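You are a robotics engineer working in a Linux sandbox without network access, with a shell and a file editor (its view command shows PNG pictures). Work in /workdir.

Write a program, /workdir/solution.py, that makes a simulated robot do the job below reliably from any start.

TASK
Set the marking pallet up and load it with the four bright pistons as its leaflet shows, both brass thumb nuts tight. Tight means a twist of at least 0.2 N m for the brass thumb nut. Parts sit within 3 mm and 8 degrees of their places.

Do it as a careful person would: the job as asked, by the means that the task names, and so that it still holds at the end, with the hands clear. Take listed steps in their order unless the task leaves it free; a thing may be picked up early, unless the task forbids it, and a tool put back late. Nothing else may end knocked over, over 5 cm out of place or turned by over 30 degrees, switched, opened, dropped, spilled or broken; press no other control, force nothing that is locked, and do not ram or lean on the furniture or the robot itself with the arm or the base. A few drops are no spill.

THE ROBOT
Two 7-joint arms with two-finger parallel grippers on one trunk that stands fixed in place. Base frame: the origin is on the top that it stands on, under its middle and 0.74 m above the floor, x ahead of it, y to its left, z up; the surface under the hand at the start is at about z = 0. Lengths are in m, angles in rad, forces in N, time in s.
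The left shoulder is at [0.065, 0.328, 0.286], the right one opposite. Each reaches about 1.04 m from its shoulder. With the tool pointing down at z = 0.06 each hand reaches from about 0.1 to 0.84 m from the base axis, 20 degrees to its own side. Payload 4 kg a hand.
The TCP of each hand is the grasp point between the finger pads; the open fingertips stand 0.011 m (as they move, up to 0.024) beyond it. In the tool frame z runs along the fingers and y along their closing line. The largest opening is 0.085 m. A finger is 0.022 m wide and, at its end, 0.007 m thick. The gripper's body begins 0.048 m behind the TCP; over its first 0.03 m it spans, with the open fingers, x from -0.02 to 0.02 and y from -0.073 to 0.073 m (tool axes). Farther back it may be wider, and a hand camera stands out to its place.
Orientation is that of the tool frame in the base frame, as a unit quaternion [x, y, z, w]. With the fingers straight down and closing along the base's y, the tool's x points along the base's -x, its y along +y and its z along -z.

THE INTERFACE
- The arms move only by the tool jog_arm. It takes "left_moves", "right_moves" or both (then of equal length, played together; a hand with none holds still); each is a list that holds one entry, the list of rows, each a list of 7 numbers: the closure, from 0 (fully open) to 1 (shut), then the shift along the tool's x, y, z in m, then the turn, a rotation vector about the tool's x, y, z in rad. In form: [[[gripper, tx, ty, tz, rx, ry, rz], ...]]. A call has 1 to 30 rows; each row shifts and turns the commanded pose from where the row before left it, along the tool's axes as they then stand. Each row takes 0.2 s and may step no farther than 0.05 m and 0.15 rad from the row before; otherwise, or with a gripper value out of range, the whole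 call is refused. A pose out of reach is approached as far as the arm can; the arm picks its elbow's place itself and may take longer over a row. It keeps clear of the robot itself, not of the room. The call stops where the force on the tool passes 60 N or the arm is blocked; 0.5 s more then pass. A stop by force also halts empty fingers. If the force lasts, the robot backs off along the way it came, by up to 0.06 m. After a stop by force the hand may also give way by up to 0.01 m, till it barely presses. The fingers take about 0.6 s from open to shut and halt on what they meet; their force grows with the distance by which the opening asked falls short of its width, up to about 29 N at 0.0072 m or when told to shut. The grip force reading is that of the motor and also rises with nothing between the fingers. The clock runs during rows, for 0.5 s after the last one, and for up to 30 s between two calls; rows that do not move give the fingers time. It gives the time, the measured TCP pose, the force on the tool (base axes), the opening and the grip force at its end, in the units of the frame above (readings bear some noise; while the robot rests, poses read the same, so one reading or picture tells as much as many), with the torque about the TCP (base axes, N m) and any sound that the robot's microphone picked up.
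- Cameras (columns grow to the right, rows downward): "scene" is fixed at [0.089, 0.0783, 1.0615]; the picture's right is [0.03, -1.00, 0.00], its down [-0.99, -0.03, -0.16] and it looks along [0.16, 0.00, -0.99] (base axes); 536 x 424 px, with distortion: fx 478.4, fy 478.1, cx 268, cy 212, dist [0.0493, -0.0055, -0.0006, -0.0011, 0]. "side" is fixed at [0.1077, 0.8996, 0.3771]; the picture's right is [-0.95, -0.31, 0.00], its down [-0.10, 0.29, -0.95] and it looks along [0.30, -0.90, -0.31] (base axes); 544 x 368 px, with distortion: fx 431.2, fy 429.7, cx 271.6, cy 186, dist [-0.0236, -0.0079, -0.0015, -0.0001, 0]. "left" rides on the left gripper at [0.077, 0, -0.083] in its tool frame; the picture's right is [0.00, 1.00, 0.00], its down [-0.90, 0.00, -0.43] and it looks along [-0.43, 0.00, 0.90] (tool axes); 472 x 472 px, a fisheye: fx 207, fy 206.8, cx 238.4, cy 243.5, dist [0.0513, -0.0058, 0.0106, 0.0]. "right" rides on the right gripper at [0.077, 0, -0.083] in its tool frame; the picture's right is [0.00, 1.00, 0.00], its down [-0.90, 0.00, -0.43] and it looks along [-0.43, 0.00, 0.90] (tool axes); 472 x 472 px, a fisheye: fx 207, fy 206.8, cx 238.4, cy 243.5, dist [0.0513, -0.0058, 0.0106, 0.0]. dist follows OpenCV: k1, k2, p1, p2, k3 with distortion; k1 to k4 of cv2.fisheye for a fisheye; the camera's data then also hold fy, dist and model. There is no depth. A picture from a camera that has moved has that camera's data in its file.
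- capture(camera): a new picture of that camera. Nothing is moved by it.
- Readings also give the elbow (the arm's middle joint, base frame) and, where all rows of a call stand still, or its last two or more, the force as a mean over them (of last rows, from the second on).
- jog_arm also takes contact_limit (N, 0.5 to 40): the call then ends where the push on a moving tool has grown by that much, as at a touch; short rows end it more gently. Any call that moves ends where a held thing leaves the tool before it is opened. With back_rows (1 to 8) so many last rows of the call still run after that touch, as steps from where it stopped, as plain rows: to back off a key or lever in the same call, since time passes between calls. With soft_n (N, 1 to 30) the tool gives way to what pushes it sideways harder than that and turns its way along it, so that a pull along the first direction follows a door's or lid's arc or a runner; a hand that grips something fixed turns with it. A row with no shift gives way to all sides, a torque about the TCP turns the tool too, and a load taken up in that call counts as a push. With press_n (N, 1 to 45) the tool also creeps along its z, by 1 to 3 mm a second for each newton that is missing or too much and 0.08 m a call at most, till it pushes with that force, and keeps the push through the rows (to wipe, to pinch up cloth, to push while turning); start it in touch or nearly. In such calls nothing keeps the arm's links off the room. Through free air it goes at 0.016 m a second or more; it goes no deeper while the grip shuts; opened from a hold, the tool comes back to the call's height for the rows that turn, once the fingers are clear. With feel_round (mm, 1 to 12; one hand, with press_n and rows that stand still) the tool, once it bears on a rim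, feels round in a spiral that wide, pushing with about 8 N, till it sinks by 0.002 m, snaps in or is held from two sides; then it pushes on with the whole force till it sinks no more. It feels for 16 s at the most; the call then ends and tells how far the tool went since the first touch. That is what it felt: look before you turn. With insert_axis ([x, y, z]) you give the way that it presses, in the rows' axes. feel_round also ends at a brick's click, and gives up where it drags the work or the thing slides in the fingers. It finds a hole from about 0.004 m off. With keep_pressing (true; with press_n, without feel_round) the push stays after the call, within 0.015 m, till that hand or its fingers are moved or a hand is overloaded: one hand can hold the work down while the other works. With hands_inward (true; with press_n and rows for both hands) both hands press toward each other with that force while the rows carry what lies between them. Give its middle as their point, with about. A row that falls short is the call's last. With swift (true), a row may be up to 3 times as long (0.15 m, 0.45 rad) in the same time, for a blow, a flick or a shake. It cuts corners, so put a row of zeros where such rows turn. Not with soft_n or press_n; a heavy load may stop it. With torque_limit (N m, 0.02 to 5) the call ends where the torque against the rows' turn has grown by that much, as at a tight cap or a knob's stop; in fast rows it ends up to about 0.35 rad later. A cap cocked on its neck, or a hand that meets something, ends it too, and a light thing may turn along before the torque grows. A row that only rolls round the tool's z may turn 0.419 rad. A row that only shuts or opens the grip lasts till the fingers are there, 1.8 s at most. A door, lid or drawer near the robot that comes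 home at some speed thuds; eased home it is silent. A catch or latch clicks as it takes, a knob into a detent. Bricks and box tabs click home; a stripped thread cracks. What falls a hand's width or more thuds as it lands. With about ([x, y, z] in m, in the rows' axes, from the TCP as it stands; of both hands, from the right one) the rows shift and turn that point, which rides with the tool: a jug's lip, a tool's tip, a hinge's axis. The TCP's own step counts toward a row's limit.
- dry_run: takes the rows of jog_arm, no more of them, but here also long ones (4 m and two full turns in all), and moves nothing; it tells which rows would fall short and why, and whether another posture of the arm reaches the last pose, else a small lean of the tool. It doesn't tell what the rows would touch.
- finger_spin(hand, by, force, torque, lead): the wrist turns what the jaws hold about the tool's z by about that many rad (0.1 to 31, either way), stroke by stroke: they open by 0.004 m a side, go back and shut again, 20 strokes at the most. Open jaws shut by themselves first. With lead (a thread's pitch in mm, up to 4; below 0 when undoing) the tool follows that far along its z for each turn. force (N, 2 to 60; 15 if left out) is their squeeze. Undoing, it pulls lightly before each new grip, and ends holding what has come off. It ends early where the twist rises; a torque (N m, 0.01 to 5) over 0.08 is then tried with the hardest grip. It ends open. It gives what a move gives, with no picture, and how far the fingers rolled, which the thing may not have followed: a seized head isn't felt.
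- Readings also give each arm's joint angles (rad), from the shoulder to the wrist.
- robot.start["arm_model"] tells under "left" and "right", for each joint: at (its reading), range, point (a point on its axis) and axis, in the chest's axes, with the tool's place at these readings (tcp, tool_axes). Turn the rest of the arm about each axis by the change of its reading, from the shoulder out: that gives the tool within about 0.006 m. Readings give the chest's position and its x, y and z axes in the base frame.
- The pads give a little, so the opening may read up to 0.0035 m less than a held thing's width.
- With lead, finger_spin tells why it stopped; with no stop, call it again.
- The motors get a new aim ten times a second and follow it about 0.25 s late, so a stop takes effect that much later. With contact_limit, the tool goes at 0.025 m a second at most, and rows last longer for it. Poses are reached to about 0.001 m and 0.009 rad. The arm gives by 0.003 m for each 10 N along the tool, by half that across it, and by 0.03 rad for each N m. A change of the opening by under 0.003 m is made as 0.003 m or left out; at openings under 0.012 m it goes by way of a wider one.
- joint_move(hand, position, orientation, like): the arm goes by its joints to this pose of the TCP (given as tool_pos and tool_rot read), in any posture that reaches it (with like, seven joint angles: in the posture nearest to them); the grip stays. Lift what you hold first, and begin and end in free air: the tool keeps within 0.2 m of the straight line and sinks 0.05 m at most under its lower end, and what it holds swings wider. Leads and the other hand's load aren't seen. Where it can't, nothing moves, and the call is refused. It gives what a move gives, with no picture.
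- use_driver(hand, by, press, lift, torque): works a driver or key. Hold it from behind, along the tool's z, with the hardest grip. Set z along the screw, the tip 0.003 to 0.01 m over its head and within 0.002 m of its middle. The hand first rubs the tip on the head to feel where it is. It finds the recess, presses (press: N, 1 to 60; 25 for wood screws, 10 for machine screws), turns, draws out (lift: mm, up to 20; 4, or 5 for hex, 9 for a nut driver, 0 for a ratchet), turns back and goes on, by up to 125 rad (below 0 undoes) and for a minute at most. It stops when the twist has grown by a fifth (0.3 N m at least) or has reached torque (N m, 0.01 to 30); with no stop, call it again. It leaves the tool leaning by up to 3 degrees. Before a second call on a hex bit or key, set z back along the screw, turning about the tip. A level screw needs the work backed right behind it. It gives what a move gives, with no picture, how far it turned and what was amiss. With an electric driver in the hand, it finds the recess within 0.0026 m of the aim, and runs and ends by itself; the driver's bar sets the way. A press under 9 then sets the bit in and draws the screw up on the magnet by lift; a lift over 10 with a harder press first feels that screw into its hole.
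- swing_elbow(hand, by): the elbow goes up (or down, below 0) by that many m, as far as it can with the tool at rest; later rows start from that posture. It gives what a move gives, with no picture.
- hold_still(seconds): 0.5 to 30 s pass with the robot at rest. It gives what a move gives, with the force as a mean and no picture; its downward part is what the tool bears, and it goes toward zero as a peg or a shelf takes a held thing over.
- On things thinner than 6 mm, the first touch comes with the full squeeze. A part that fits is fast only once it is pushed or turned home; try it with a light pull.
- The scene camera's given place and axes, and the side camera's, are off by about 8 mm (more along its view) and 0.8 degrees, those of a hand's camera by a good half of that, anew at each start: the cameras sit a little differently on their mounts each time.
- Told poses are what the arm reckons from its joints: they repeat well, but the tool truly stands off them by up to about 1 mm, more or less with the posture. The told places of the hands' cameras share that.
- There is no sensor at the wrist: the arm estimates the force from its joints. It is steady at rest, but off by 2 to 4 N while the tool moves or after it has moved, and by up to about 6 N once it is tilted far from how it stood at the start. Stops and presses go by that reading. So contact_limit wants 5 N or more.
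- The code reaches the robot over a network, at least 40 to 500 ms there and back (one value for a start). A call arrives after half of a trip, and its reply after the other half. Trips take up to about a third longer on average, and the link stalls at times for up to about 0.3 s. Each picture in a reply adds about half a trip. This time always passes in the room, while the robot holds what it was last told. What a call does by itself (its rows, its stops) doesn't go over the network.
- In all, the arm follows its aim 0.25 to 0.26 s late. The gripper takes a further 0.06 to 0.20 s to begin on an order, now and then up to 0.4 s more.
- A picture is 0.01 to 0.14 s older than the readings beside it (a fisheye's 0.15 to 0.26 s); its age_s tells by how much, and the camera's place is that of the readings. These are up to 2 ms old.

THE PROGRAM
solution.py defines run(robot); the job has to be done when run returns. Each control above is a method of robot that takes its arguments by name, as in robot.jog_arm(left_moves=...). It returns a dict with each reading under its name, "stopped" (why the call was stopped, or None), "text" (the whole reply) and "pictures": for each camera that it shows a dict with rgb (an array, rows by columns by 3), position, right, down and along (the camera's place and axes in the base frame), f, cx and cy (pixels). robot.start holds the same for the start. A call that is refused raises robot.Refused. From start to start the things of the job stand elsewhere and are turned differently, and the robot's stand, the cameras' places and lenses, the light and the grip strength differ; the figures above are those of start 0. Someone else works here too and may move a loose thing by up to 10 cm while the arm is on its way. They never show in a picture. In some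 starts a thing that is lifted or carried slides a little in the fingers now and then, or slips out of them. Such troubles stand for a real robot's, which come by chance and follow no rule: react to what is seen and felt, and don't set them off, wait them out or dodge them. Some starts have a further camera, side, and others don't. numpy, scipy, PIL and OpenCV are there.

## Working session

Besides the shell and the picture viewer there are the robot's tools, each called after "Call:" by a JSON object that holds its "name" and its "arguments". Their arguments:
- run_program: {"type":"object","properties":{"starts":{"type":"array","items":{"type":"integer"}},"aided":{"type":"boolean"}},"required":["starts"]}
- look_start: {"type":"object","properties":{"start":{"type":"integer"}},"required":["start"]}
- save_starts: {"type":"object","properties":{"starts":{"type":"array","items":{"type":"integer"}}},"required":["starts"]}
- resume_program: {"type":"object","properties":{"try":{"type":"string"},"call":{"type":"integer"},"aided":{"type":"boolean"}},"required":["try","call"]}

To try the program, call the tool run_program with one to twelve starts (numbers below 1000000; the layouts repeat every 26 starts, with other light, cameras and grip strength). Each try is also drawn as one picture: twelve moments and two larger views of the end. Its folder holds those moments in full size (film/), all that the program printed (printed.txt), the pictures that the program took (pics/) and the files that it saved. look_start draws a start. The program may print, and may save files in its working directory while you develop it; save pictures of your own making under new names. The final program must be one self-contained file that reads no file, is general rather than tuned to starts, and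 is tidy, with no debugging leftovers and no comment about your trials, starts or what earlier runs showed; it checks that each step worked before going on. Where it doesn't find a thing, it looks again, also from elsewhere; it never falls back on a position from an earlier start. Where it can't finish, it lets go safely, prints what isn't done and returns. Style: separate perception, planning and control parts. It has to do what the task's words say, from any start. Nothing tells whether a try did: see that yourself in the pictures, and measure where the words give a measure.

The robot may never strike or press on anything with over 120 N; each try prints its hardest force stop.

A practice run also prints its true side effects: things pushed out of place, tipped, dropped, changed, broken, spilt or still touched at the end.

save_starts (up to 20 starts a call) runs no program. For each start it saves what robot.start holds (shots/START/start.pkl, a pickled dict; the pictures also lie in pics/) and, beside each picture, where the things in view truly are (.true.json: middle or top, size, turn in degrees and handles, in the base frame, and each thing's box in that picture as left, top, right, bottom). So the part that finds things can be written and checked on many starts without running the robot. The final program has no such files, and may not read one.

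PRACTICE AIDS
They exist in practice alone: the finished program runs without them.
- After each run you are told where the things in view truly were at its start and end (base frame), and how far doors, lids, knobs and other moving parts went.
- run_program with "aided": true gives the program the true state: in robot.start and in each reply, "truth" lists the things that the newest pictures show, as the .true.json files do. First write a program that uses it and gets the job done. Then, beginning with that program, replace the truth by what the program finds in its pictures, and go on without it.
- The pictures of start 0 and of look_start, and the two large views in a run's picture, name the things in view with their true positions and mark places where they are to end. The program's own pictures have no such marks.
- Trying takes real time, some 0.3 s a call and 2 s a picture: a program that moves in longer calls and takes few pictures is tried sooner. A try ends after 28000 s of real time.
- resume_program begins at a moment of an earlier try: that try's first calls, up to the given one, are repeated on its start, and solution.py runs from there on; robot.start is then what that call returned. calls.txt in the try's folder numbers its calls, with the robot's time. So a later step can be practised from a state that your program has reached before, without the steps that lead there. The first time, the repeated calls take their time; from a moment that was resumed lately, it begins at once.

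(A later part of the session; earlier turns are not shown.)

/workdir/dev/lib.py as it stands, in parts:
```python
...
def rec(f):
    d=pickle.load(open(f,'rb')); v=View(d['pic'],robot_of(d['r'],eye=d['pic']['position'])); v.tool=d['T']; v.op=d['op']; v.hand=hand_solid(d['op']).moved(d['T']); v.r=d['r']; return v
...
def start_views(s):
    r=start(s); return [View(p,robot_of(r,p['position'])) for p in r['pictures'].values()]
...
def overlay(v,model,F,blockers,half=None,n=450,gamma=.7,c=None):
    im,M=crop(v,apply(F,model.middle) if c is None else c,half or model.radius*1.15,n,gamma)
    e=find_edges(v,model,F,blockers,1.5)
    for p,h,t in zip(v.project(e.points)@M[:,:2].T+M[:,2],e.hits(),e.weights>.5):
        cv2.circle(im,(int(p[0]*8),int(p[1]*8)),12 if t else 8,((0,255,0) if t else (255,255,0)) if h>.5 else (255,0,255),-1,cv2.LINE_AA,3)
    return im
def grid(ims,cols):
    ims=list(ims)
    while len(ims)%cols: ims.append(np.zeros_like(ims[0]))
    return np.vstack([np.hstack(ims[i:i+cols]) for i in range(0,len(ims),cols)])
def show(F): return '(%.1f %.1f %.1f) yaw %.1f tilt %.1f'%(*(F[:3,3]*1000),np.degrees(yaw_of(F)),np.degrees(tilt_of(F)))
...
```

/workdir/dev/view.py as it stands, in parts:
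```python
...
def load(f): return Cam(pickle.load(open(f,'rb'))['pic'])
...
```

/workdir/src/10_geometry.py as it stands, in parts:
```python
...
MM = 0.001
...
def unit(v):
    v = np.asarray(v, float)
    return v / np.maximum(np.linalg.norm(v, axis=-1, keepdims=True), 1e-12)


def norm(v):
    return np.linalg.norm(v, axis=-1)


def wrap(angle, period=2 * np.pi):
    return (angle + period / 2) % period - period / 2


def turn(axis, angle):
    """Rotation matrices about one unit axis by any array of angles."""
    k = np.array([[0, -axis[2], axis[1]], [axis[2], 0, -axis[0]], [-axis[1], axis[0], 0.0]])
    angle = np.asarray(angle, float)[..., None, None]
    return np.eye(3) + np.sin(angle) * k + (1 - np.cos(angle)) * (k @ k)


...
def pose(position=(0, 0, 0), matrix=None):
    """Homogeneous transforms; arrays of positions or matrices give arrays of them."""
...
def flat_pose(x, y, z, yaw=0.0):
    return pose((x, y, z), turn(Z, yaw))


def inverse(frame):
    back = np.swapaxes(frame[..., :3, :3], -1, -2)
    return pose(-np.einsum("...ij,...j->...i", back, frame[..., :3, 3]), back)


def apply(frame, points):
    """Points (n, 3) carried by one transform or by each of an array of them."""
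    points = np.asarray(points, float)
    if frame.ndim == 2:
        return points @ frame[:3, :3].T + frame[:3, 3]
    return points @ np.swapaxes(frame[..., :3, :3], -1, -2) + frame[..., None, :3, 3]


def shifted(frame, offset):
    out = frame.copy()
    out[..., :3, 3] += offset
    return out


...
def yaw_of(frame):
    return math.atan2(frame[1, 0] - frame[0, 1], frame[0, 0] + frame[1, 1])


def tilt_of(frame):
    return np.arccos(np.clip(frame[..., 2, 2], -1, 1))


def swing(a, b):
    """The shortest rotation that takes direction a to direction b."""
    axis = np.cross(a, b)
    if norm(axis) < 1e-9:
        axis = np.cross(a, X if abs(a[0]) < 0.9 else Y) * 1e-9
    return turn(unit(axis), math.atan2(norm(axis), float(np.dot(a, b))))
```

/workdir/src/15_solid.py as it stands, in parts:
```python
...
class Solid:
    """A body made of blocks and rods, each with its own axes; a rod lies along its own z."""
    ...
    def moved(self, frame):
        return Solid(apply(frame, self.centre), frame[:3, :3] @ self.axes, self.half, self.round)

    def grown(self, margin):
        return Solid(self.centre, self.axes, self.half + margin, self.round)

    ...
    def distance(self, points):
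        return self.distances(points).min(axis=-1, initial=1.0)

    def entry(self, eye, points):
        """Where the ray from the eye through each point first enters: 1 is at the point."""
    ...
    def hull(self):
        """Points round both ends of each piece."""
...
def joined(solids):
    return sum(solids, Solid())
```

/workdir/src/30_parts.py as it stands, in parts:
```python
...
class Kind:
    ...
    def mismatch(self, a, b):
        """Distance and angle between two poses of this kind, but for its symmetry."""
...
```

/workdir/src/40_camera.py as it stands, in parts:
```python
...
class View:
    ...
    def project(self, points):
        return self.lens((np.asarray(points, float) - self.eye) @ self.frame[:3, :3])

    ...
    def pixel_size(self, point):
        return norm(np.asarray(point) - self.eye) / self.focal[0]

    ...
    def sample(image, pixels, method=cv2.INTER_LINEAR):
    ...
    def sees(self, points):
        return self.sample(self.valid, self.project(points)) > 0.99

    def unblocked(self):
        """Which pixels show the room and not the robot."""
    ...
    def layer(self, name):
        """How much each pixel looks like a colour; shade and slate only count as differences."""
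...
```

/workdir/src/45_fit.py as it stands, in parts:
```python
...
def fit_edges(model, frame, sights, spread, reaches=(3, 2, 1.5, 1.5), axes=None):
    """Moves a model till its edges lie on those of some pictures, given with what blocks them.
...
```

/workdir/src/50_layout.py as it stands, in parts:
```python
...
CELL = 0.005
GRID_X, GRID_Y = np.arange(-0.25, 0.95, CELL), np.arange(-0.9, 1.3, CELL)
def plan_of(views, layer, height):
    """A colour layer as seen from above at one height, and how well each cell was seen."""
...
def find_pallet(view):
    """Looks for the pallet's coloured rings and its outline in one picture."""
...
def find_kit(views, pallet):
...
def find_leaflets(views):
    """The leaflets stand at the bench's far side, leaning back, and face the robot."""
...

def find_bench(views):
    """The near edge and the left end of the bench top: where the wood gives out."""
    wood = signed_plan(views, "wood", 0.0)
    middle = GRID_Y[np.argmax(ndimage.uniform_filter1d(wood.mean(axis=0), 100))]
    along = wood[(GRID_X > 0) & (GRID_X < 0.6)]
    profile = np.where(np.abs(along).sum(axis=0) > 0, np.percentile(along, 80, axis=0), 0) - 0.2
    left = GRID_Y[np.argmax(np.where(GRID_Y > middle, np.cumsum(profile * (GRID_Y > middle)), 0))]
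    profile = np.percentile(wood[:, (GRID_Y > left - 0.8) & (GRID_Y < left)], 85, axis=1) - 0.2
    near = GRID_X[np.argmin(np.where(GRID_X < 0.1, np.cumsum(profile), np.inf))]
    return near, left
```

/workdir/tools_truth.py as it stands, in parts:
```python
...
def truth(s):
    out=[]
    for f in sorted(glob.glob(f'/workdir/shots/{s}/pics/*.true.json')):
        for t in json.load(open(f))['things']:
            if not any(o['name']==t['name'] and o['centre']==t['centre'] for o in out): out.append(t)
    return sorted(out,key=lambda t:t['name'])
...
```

View /workdir/tmp/a.png

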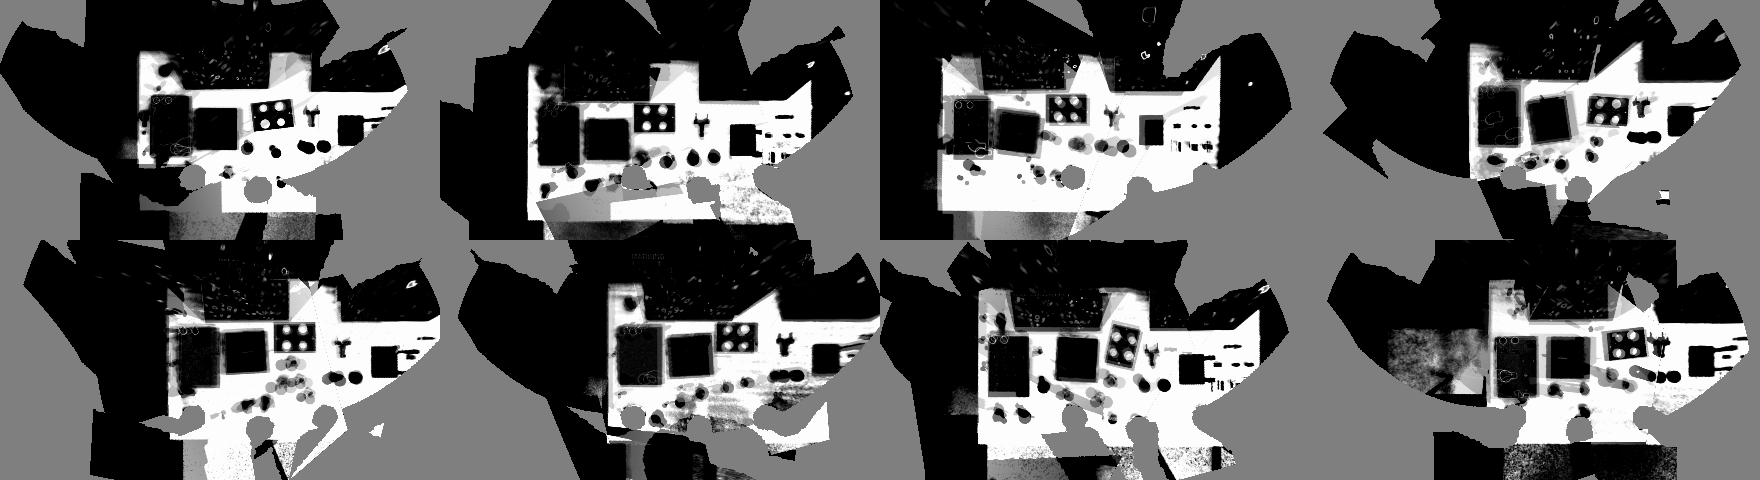

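```bash
cd /workdir; python - <<'E'
s=open('src/50_layout.py').read()
s=s[:s.index("def find_bench(views):")]+'''def find_bench_end(views, beyond):
    """The y of the bench's left end: the longest line past a given y where the wood gives out."""
    wood, seen = plan_of(views, "wood", 0.0)
    step = (wood[:, :-4] - wood[:, 4:]) * (seen[:, :-4] & seen[:, 4:])
    score = ndimage.uniform_filter1d(step.sum(axis=0), 3) * (GRID_Y[2:-2] > beyond)
    return GRID_Y[2:-2][np.argmax(score)] if score.max() * CELL > 0.1 else None
'''
open('src/50_layout.py','w').write(s)
E
cat > src/55_detect.py <<'E'
# ======================================================================================
# Perception: the loose parts
# ======================================================================================

STEADY, LEANING = (6, 6, 0.6, 0.7, 0.7, 10), (6, 6, 6, 9, 9, 9)
STAMP, SLACK = 30, 7


@dataclass(eq=False)
class Part:
    """A part as last seen; since is the first picture that can show it lying like this."""

    kind: Kind
    frame: np.ndarray
    spread: tuple
    score: float = 0.0
    since: int = 0
    grain: float = 1.0
    goal: np.ndarray = None

    @property
    def middle(self):
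        return apply(self.frame, self.kind.model.middle)

    @property
    def solid(self):
        return self.kind.model.solid.moved(self.frame)


def resting_turns(kind, tilts):
    """The ways in which a kind can lie at the given tilts, as far as its outline tells them apart."""
    yaws = np.radians(np.arange(0, 360, 15))
    rolls = [0.0] if kind.is_round else np.radians(np.arange(0, 360 / kind.symmetry, 45))
    turns = []
    for tilt in tilts:
        if tilt % 180:
            turns += [turn(Z, yaws) @ turn(X, math.radians(tilt)) @ turn(Z, roll) for roll in rolls]
        else:
            own = yaws[:1] if kind.is_round else yaws[:len(yaws) // kind.symmetry]
            turns.append(turn(Z, own) @ turn(X, math.radians(tilt)))
    return np.concatenate(turns)


def resting_poses(kind, tilts, view, ray, level):
    """Poses in which a kind rests on the given level with its coloured middle on a ray."""
    turns = resting_turns(kind, tilts)
    heights = level - (turns[:, 2] @ kind.model.hull.T).min(axis=1)
    in_hole = (turns[:, 2, 2] > 0.999) & (heights > level + MM) & (level > 0)
    turns = np.concatenate([turns, turns[in_hole]])
    heights = np.concatenate([heights, np.full(in_hole.sum(), level)])
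    middles = turns @ kind.model.middle
    points = view.eye + ray * ((heights + middles[:, 2] - view.eye[2]) / ray[2])[:, None]
    return pose(points - middles, turns)


def match_outlines(view, model, frames, blockers, lookalikes):
    """Slides the outline of each pose over the model's colour; gives scores and shifted poses."""
    middles = apply(frames, [model.middle])[:, 0]
    along, reach = unit(middles[0] - view.eye), np.median(norm(middles - view.eye))
    across = swing(-Z, along)[:, :2].T
    cell = model.blob_radius / (STAMP / 2 - 3.5)
    steps = (np.arange(STAMP + 2 * SLACK) - (STAMP - 1) / 2 - SLACK) * cell
    cells = view.eye + reach * along + steps[:, None, None] * across[1] + steps[:, None] * across[0]
    known = view.sees(cells) & (blockers.entry(view.eye, cells) > 1)
    known &= np.isinf(lookalikes.entry(view.eye, cells))
    member = view.sample(view.layer(model.colour), view.project(cells)) * known
    rays = apply(frames, model.blob.hull().reshape(-1, 3)) - view.eye
    corners = (rays @ across.T) * (reach / cell / (rays @ along))[..., None] + (STAMP - 1) / 2
    stamps = np.zeros((len(frames), 2, STAMP, STAMP), np.uint8)
    for (inside, band), pieces in zip(stamps, np.round(corners * 16).astype(np.int32).reshape(len(frames), -1, 32, 2)):
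        for points in pieces:
            middle = points.mean(axis=0)
            points = points - 7 * unit(points - middle)
            cv2.fillConvexPoly(inside, cv2.convexHull(points.astype(np.int32)), 1, cv2.LINE_8, 4)
        band[:] = cv2.dilate(inside, np.ones((5, 5), np.uint8)) - inside
    stamps = stamps.reshape(-1, STAMP * STAMP).astype(np.float32)
    windows = np.lib.stride_tricks.sliding_window_view(np.float32([member, known]), (STAMP, STAMP), (1, 2))
    coloured, seen = np.moveaxis((stamps @ windows.reshape(-1, STAMP * STAMP).T).reshape(len(stamps), 2, -1), 1, 0)
    share = coloured / np.maximum(seen, 0.75 * stamps.sum(axis=1)[:, None] + 1)
    scores = share[0::2] - share[1::2]
    rows, columns = np.divmod(scores.argmax(axis=1), 2 * SLACK + 1)
    rays = along * reach + cell * np.stack([columns - SLACK, rows - SLACK], axis=-1) @ across
    found = view.eye + rays * ((middles[:, 2] - view.eye[2]) / rays[:, 2])[:, None]
    return scores.max(axis=1), shifted(frames, found - middles)


def best_outlines(kind, scores, frames, count):
    """The best matching poses that differ from each other."""
    chosen = []
    for i in np.argsort(-scores)[:60]:
        if len(chosen) == count or scores[i] < max(0.35, scores.max() - 0.2):
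            break
        turns = [tilt_of(inverse(frames[i]) @ other) if kind.is_round else kind.mismatch(frames[i], other)[1]
                 for _, other in chosen]
        heights = [abs(frames[i, 2, 3] - other[2, 3]) for _, other in chosen]
        if all(angle > 0.35 or height > 8 * MM for angle, height in zip(turns, heights)):
            chosen.append((scores[i], frames[i]))
    return chosen


def bore_angle(kind, frame, sights):
    """The turn about a piston's axis that lays its pin bore on the darkest spot of its side."""
    mark = kind.model.marks[-1]
    centre = mark.points.mean(axis=0)
    rim = (mark.points - centre)[np.abs(mark.points - centre)[:, 2] < 4 * MM]
    inside, beside = centre + np.vstack([0.6 * rim, 0.25 * rim]), centre + rim * [1.45, 1, 1]
    angles = np.radians(np.arange(0, 360, 2.0))
    turned_frames = frame @ pose(matrix=turn(Z, angles))
    evidence = np.zeros(len(angles))
    for view, blockers in sights:
        points = [apply(turned_frames, p) for p in (inside, beside)]
        dark, light = (view.sample(view.layer("shade"), view.project(p)).mean(axis=1) for p in points)
        middles = points[0].mean(axis=1)
        facing = np.sum(unit(view.eye - middles) * turned_frames[:, :3, 1], axis=1)
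        clear = (view.sees(points[1]) & (blockers.entry(view.eye, points[1]) > 1)).all(axis=1)
        size = np.clip(facing * 5 * MM / view.pixel_size(middles) - 0.5, 0, 3)
        evidence += clear * size * (np.minimum(dark - light, 1.2) - 0.25)
    evidence = ndimage.gaussian_filter1d(evidence.reshape(2, -1).sum(axis=0), 1.5, mode="wrap")
    return wrap(angles[np.argmax(evidence)], np.pi), evidence.max()
E
cat > src/58_scene.py <<'E'
class Scene:
    """What is known of the bench, kept up to date from the hands' pictures."""

    def __init__(self):
        self.views, self.parts, self.leaflets = [], [], []
        self.pallet = self.kit = self.bench_end = None
        self.clutter = Solid()

    def read_layout(self, views):
        """Finds the things that stay where they are; what a picture doesn't show is kept."""
        if self.pallet is None:
            fits = [find_pallet(view) for view in views]
            fit = max(fits, key=lambda f: f.support * min(1, f.counts[0] / 400))
            if fit.support < 0.6 or fit.counts[0] < 300:
                return
            self.pallet = flat_pose(*fit.frame[:2, 3], PALLET_TOP, yaw_of(fit.frame))
        kit = find_kit(views, self.pallet)
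        self.kit = self.kit if kit is None else kit
        self.leaflets = find_leaflets(views) or self.leaflets
        beyond = (self.pallet if self.kit is None else self.kit)[1, 3] + 0.08
        self.bench_end = find_bench_end(views, beyond) or self.bench_end or beyond

    def furniture(self):
        solid = joined(LEAFLET.solid.moved(frame) for frame in self.leaflets)
        for model, frame in ((PALLET, self.pallet), (KIT, self.kit)):
            solid += Solid() if frame is None else model.solid.moved(frame)
        return solid

    def solids(self, but=None):
        return joined(part.solid for part in self.parts if part is not but)

    def sight(self, view, but=None):
        """A picture with all that may hide something in it."""
        return view, view.blockers + self.furniture().grown(-0.7 * MM) + self.solids(but).grown(-0.3 * MM)

    def level_under(self, view, ray):
        """The height of the board or bench top on which a thing along this ray would stand."""
        levels = [0.0]
        for model, frame in ((PALLET, self.pallet), (KIT, self.kit)):
            if frame is not None:
                point = view.eye + ray * (frame[2, 3] + 0.02 - view.eye[2]) / ray[2]
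                inside = -model.blob.moved(frame).distance(point - 0.02 * Z + MM * Z) + MM
                edge = np.min(model.blob.half[0, :2] - np.abs(apply(inverse(frame), point)[:2]))
                levels = [frame[2, 3]] + levels * int(edge < 0.03) if edge > -0.015 else levels
        return levels

    def loose(self, kind):
        return [part for part in self.parts if part.kind is kind and part.goal is None]

    def missing(self, kind):
        return sum(part.kind is kind and part.score > SURE for part in self.parts) < len(kind.goals)

    def witnesses(self, part, view):
        """The sharpest earlier pictures that show a place from other sides than this one does."""
        point, chosen = part.middle, [view]
        earlier = [v for v in self.views[part.since:] if v is not view and v.pixel_size(point) < 2.2 * MM]
        for other in sorted(earlier[-40:], key=lambda v: v.pixel_size(point)):
            if (all(unit(point - other.eye) @ unit(point - v.eye) < 0.97 for v in chosen)
                    and other.sees(point) and other.blockers.entry(other.eye, point) > 1):
                chosen.append(other)
        return chosen[1:3]

    def refine(self, part, view, known=None, reaches=(4, 3, 2, 1.5)):
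        """A part fitted to a picture, and to earlier ones as far as they agree."""
        kind, model = part.kind, part.kind.model
        sights = [self.sight(v, known) for v in [view] + self.witnesses(part, view)]
        frame = part.frame
        fit = fit_edges(model, frame, sights[:1], part.spread, reaches)
        if fit.supports[0] > 0.35 and len(sights) > 1:
            joint = fit_edges(model, fit.frame if part.spread is STEADY else frame, sights, part.spread, reaches)
            if joint.supports[0] > fit.supports[0] - 0.08:
                fit = joint
        sights = [sight for sight, support in zip(sights, fit.supports) if support > 0.4] or sights[:1]
        if kind in (WIDE_PISTON, NARROW_PISTON):
            angle, _ = bore_angle(kind, fit.frame, sights)
            fit.frame = fit.frame @ flat_pose(0, 0, 0, angle)
        agreeing = sum(max(0, support - 0.4) for support in fit.supports[1:])
        score = fit.supports[0] + 0.15 * agreeing + 0.03 * (part.spread is STEADY)
        return Part(kind, fit.frame, part.spread, score, part.since, view.pixel_size(part.middle))

    def identify(self, view, ray, colour, known=None):
        """The part of this colour that best explains what is seen along a ray, if any does."""
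        _, blockers = self.sight(view, known)
        lookalikes = self.lookalikes(colour, known)
        kinds = [kind for kind in STEPS if kind.model.colour == colour
                 and sum(p.kind is kind and p.goal is not None for p in self.parts) < len(kind.goals)]
        best = None
        for fallen in (False, True):
            for kind in kinds:
                tilts = kind.falls if fallen else (0,) + kind.leans
                if not tilts:
                    continue
                frames = np.concatenate([resting_poses(kind, tilts, view, ray, level)
                                         for level in self.level_under(view, ray)])
                matches = match_outlines(view, kind.model, frames, blockers, lookalikes)
                for outline, frame in best_outlines(kind, *matches, 4):
                    spread = STEADY if abs(frame[2, 2]) > 0.999 else LEANING
                    part = self.refine(Part(kind, frame, spread, since=known.since if known else 0), view, known)
                    part.score = 0.75 * part.score + 0.25 * outline - 0.03 * fallen
                    best = part if best is None or part.score > best.score else best
            if best and best.score > CERTAIN:
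                break
        return best if best and best.score > LIKELY else None

    def lookalikes(self, colour, but=None):
        """Known things that show the same colour."""
        solid = joined(part.solid for part in self.parts if part is not but and part.kind.model.colour == colour)
        if colour in SEATS:
            solid += joined(rod(41, (0, 1), x, y) for x, y in SEATS[colour]).moved(self.pallet)
        return solid

    def unexplained(self, view, colour):
        """Rays through the middles of the patches of a colour that nothing known accounts for."""
        mask = (view.layer(colour) * view.unblocked() > 0.5).astype(np.uint8)
        rows, columns = np.nonzero(mask)
        rays = view.rays(np.stack([columns, rows], axis=-1))
        spots = view.eye + rays * (-view.eye[2] / np.minimum(rays[:, 2:], -0.3))
        keep = (rays[:, 2] < -0.3) & (spots[:, 1] < self.bench_end + 0.06) & (np.abs(spots[:, 0] - 0.3) < 0.5)
        hiding = self.lookalikes(colour) + joined(LEAFLET.solid.moved(frame) for frame in self.leaflets)
        hiding += self.furniture() if colour == "grey" else Solid()
        keep[keep] = np.isinf(hiding.grown(2 * MM).entry(view.eye, spots[keep]))
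        mask[rows[~keep], columns[~keep]] = 0
        _, _, stats, centres = cv2.connectedComponentsWithStats(mask)
        radii = [kind.model.blob_radius for kind in STEPS if kind.model.colour == colour]
        found = []
        for area, ray in zip(stats[1:, cv2.CC_STAT_AREA], view.rays(centres[1:])):
            grain = view.pixel_size(view.eye + ray * (0.02 - view.eye[2]) / ray[2])
            if grain < 2.4 * MM and 0.4 * min(radii) < grain * math.sqrt(area) < 2.6 * max(radii):
                found.append(ray)
        return found

    def in_sight(self, view, part):
        _, blockers = self.sight(view, part)
        points = apply(part.frame, part.kind.model.blob.grown(-MM).hull().reshape(-1, 3))
        points = points[points[:, 2] >= np.median(points[:, 2]) - MM]
        return np.mean(view.sees(points) & (blockers.entry(view.eye, points) > 1)) > 0.75

    def update(self, view, focus=None):
        """Checks the loose parts in a new picture, the one in focus afresh, and looks for missing ones."""
        for part in [p for p in self.parts if p.goal is None]:
            grain = view.pixel_size(part.middle)
            if part is focus or (grain < max(MM, 0.9 * part.grain) and self.in_sight(view, part)):
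                seen = self.refine(part, view, part)
                if part is focus or seen.score < CERTAIN:
                    fresh = self.identify(view, unit(part.middle - view.eye), part.kind.model.colour, part)
                    seen = fresh if fresh and fresh.score > seen.score - 0.03 else seen
                if seen.score > LIKELY:
                    vars(part).update(vars(seen))
                else:
                    self.parts.remove(part)
        for colour in dict.fromkeys(kind.model.colour for kind in STEPS if self.missing(kind)):
            for ray in self.unexplained(view, colour):
                part = self.identify(view, ray, colour)
                if part and self.solids().distance(part.middle) > 2 * MM:
                    self.parts.append(part)
E
python - <<'E'
s=open('/workdir/src/55_detect.py').read()
s=s.replace("STAMP, SLACK = 30, 7\n","LIKELY, SURE, CERTAIN = 0.5, 0.65, 0.8\nSTAMP, SLACK = 30, 7\n")
open('/workdir/src/55_detect.py','w').write(s)
s=open('/workdir/src/58_scene.py').read()
s=s.replace("                inside = -model.blob.moved(frame).distance(point - 0.02 * Z + MM * Z) + MM\n","")
open('/workdir/src/58_scene.py','w').write(s)
E
cat >> dev/lib.py <<'E'
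NAMES={'blue spigot':BLUE_SPIGOT,'red spigot':RED_SPIGOT,'index pin':PIN,'wide bright piston':WIDE_PISTON,'narrow bright piston':NARROW_PISTON,'spacer sleeve':SLEEVE,'mask plate':MASK}
def bbox_centre(p):
    h=p.kind.model.hull; return apply(p.frame,(h.min(0)+h.max(0))/2)
def compare(parts,things):
    things=[t for t in things if t['name'] in NAMES]; used=set()
    for p in sorted(parts,key=lambda p:p.kind.name):
        c=bbox_centre(p); m=[(norm(c-t['centre']),i) for i,t in enumerate(things) if NAMES[t['name']] is p.kind]
        txt=''
        if m:
            d,i=min(m); t=things[i]
            if d<.03:
                used.add(i); dy=wrap(np.degrees(yaw_of(p.frame))-t['yaw'],360/p.kind.symmetry) if p.kind.symmetry else 0
                txt='err %s yaw %.1f tilt %.1f'%(((c-t['centre'])*1000).round(1),dy,np.degrees(tilt_of(p.frame))-t['tilt'])
            else: txt='FALSE'
        print('   %-14s %s sc %.2f gr %.2f %s %s'%(p.kind.name,show(p.frame),p.score,p.grain*1000,'S' if p.spread==STEADY else 'L',txt))
    for i,t in enumerate(things):
        if i not in used: print('   MISSED',t['name'],t['centre'],t['tilt'])
E
cat > tmp/t3.py <<'E'
exec(open('dev/lib.py').read())
mount,pal=pickle.load(open('tmp/cal10L.pkl','rb'))
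sc=Scene(); V=start_views(10); sc.read_layout(V); print(sc.bench_end); sc.pallet=pal
W=[rec(f'runs/007_start10/{n}.pkl') for n in 'palL_0 palL_1 palL_2 palL_3 kit_0 kit_1 kit_2 kit_3 red_hover blue_hover pin_hover sleeve_hover narrow_hover'.split()]
for v in W: v.frame=v.told@mount; v.trust=1
sc.read_layout(V+W[:6]); print(sc.bench_end,show(sc.kit),[show(l) for l in sc.leaflets])
for i,v in enumerate(W):
    t=time.time(); sc.views.append(v); sc.update(v); print(i,len(sc.parts),'%.1f s'%(time.time()-t))
    if i in(3,12): compare(sc.parts,truth(10))
ims=[overlay(v,LEAFLET,sc.leaflets[0],v.blockers,half=.3) for v in W[:4]]+[overlay(v,KIT,sc.kit,v.blockers,half=.25) for v in W[3:7]]
cv2.imwrite('tmp/a.png',grid(ims,4))
E
python tmp/t3.py
```

```text
0.7450000000000013
0.7500000000000014 (363.9 597.4 20.0) yaw 89.9 tilt 0.0 ['(555.2 354.1 0.0) yaw -0.4 tilt 0.0', '(539.7 -323.7 0.0) yaw 0.3 tilt 0.0']
0 10 2.2 s
1 11 0.5 s
2 14 0.8 s
3 15 0.5 s
   blue spigot    (141.1 422.0 9.8) yaw 65.2 tilt 0.4 sc 0.84 gr 1.66 L err [ 0.4 -0.1 -0.3] yaw 0.2 tilt 0.4
   index pin      (547.3 641.4 13.5) yaw -0.1 tilt 0.5 sc 0.76 gr 1.94 S err [ 1.3  0.3 -0.6] yaw 0.0 tilt 0.5
   index pin      (591.0 606.8 13.5) yaw -0.1 tilt 0.3 sc 0.72 gr 1.94 S err [ 1.9  0.8 -0.6] yaw 0.0 tilt 0.3
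   key            (461.1 543.4 20.0) yaw 88.0 tilt 0.1 sc 0.78 gr 1.42 S 
   mask plate     (433.8 76.6 -0.0) yaw 76.6 tilt 0.6 sc 0.88 gr 1.98 L err [-0.3 -0.3 -0.5] yaw -0.4 tilt 0.6
   narrow piston  (217.3 297.6 -0.4) yaw 84.1 tilt 0.7 sc 0.88 gr 1.26 S err [ 0.5 -0.2 -0.9] yaw 1.1 tilt 0.7
   narrow piston  (271.9 134.8 -0.2) yaw 64.1 tilt 0.5 sc 0.90 gr 1.55 S err [-0.1 -1.  -0.7] yaw -11.9 tilt 0.5
   red spigot     (347.4 724.9 12.4) yaw -93.7 tilt 14.6 sc 0.81 gr 2.08 L err [ 1.9 -5.4  1. ] yaw -0.7 tilt 2.6
   spacer sleeve  (438.8 621.2 20.1) yaw 0.0 tilt 0.1 sc 0.82 gr 1.53 S err [ 0.9 -0.8  0.6] yaw 0.0 tilt 0.1
   spacer sleeve  (298.1 277.9 0.0) yaw -0.0 tilt 0.1 sc 0.55 gr 1.18 S FALSE
   spacer sleeve  (442.7 705.3 -0.1) yaw 0.1 tilt 0.3 sc 0.57 gr 2.13 S FALSE
   thumb nut      (486.5 613.2 20.1) yaw 0.1 tilt 0.5 sc 0.89 gr 1.71 S 
   thumb nut      (485.8 688.6 34.8) yaw 80.0 tilt 77.6 sc 0.56 gr 2.03 L 
   wide piston    (176.6 -45.0 46.2) yaw 161.7 tilt 179.6 sc 0.84 gr 2.43 S FALSE
   wide piston    (642.3 566.9 14.6) yaw -150.9 tilt 73.1 sc 0.79 gr 2.00 L FALSE
   MISSED blue spigot [0.112, 0.661, 0.017] 0
   MISSED index pin [0.615, 0.715, 0.016] 0
   MISSED index pin [0.502, 0.72, 0.016] 0
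   MISSED red spigot [0.325, 0.646, 0.031] 0
   MISSED spacer sleeve [0.438, 0.67, 0.046] 0
   MISSED wide bright piston [0.15, 0.183, 0.023] 0
   MISSED wide bright piston [0.206, 0.029, 0.023] 0
4 18 2.3 s
5 18 0.4 s
6 18 0.6 s
7 18 0.7 s
8 19 0.6 s
9 19 0.3 s
10 19 0.4 s
11 19 0.0 s
12 19 0.6 s
   blue spigot    (141.1 422.0 9.8) yaw 65.2 tilt 0.4 sc 0.84 gr 1.66 L err [ 0.4 -0.1 -0.3] yaw 0.2 tilt 0.4
   blue spigot    (123.6 666.8 11.0) yaw -60.1 tilt 0.5 sc 0.87 gr 1.03 L err [ 0.8 -0.5  0.8] yaw -0.1 tilt 0.5
   index pin      (547.2 640.5 14.4) yaw -2.1 tilt 2.6 sc 0.90 gr 0.84 S err [ 1.1 -0.5  0.3] yaw 0.0 tilt 2.6
   index pin      (590.3 605.6 14.0) yaw -0.2 tilt 2.1 sc 0.85 gr 1.06 S err [ 1.2 -0.4 -0.1] yaw 0.0 tilt 2.1
   index pin      (503.3 719.7 13.9) yaw -6.6 tilt 2.0 sc 0.90 gr 0.97 S err [ 1.3 -0.3 -0.2] yaw 0.0 tilt 2.0
   index pin      (628.5 721.2 13.5) yaw -65.4 tilt 67.6 sc 0.81 gr 1.29 L err [12.   5.3 -1.7] yaw 0.0 tilt 67.6
   key            (462.0 542.3 19.6) yaw 90.3 tilt 0.1 sc 0.75 gr 0.76 S 
   mask plate     (433.9 76.5 0.3) yaw 76.7 tilt 0.7 sc 0.92 gr 1.32 L err [-0.2 -0.4 -0.2] yaw -0.3 tilt 0.7
   narrow piston  (218.3 297.4 0.5) yaw 80.3 tilt 0.9 sc 0.91 gr 0.98 S err [ 1.6 -0.8  0. ] yaw -2.7 tilt 0.9
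   narrow piston  (272.5 135.5 1.2) yaw 83.6 tilt 0.6 sc 1.04 gr 0.90 S err [ 0.6 -0.3  0.7] yaw 7.6 tilt 0.6
   red spigot     (345.8 730.7 11.5) yaw -93.1 tilt 12.3 sc 0.85 gr 0.99 L err [ 0.4 -0.4  0.6] yaw -0.1 tilt 0.3
   red spigot     (325.8 659.5 20.6) yaw -0.1 tilt 0.4 sc 0.92 gr 1.09 S err [ 0.8 -1.  -0. ] yaw -0.1 tilt 0.4
   spacer sleeve  (438.5 621.3 20.0) yaw -0.7 tilt 0.5 sc 0.90 gr 0.91 S err [ 0.5 -0.4  0.5] yaw 0.0 tilt 0.5
   spacer sleeve  (294.2 261.9 17.9) yaw -0.2 tilt 1.2 sc 0.51 gr 0.82 S FALSE
   spacer sleeve  (439.3 669.1 19.6) yaw 0.9 tilt 0.6 sc 0.77 gr 0.81 S err [ 1.1 -0.8  0.1] yaw 0.0 tilt 0.6
   thumb nut      (487.1 613.9 21.0) yaw 5.3 tilt 2.4 sc 1.02 gr 0.84 S 
   thumb nut      (486.1 669.1 21.0) yaw -9.9 tilt 1.0 sc 0.96 gr 0.93 S 
   wide piston    (206.6 28.0 0.3) yaw -16.0 tilt 0.7 sc 0.83 gr 1.23 S err [ 0.7 -0.7  0.3] yaw -1.0 tilt 0.7
   wide piston    (653.1 505.8 28.3) yaw 166.7 tilt 96.8 sc 0.76 gr 1.31 L FALSE
   MISSED wide bright piston [0.15, 0.183, 0.023] 0
```

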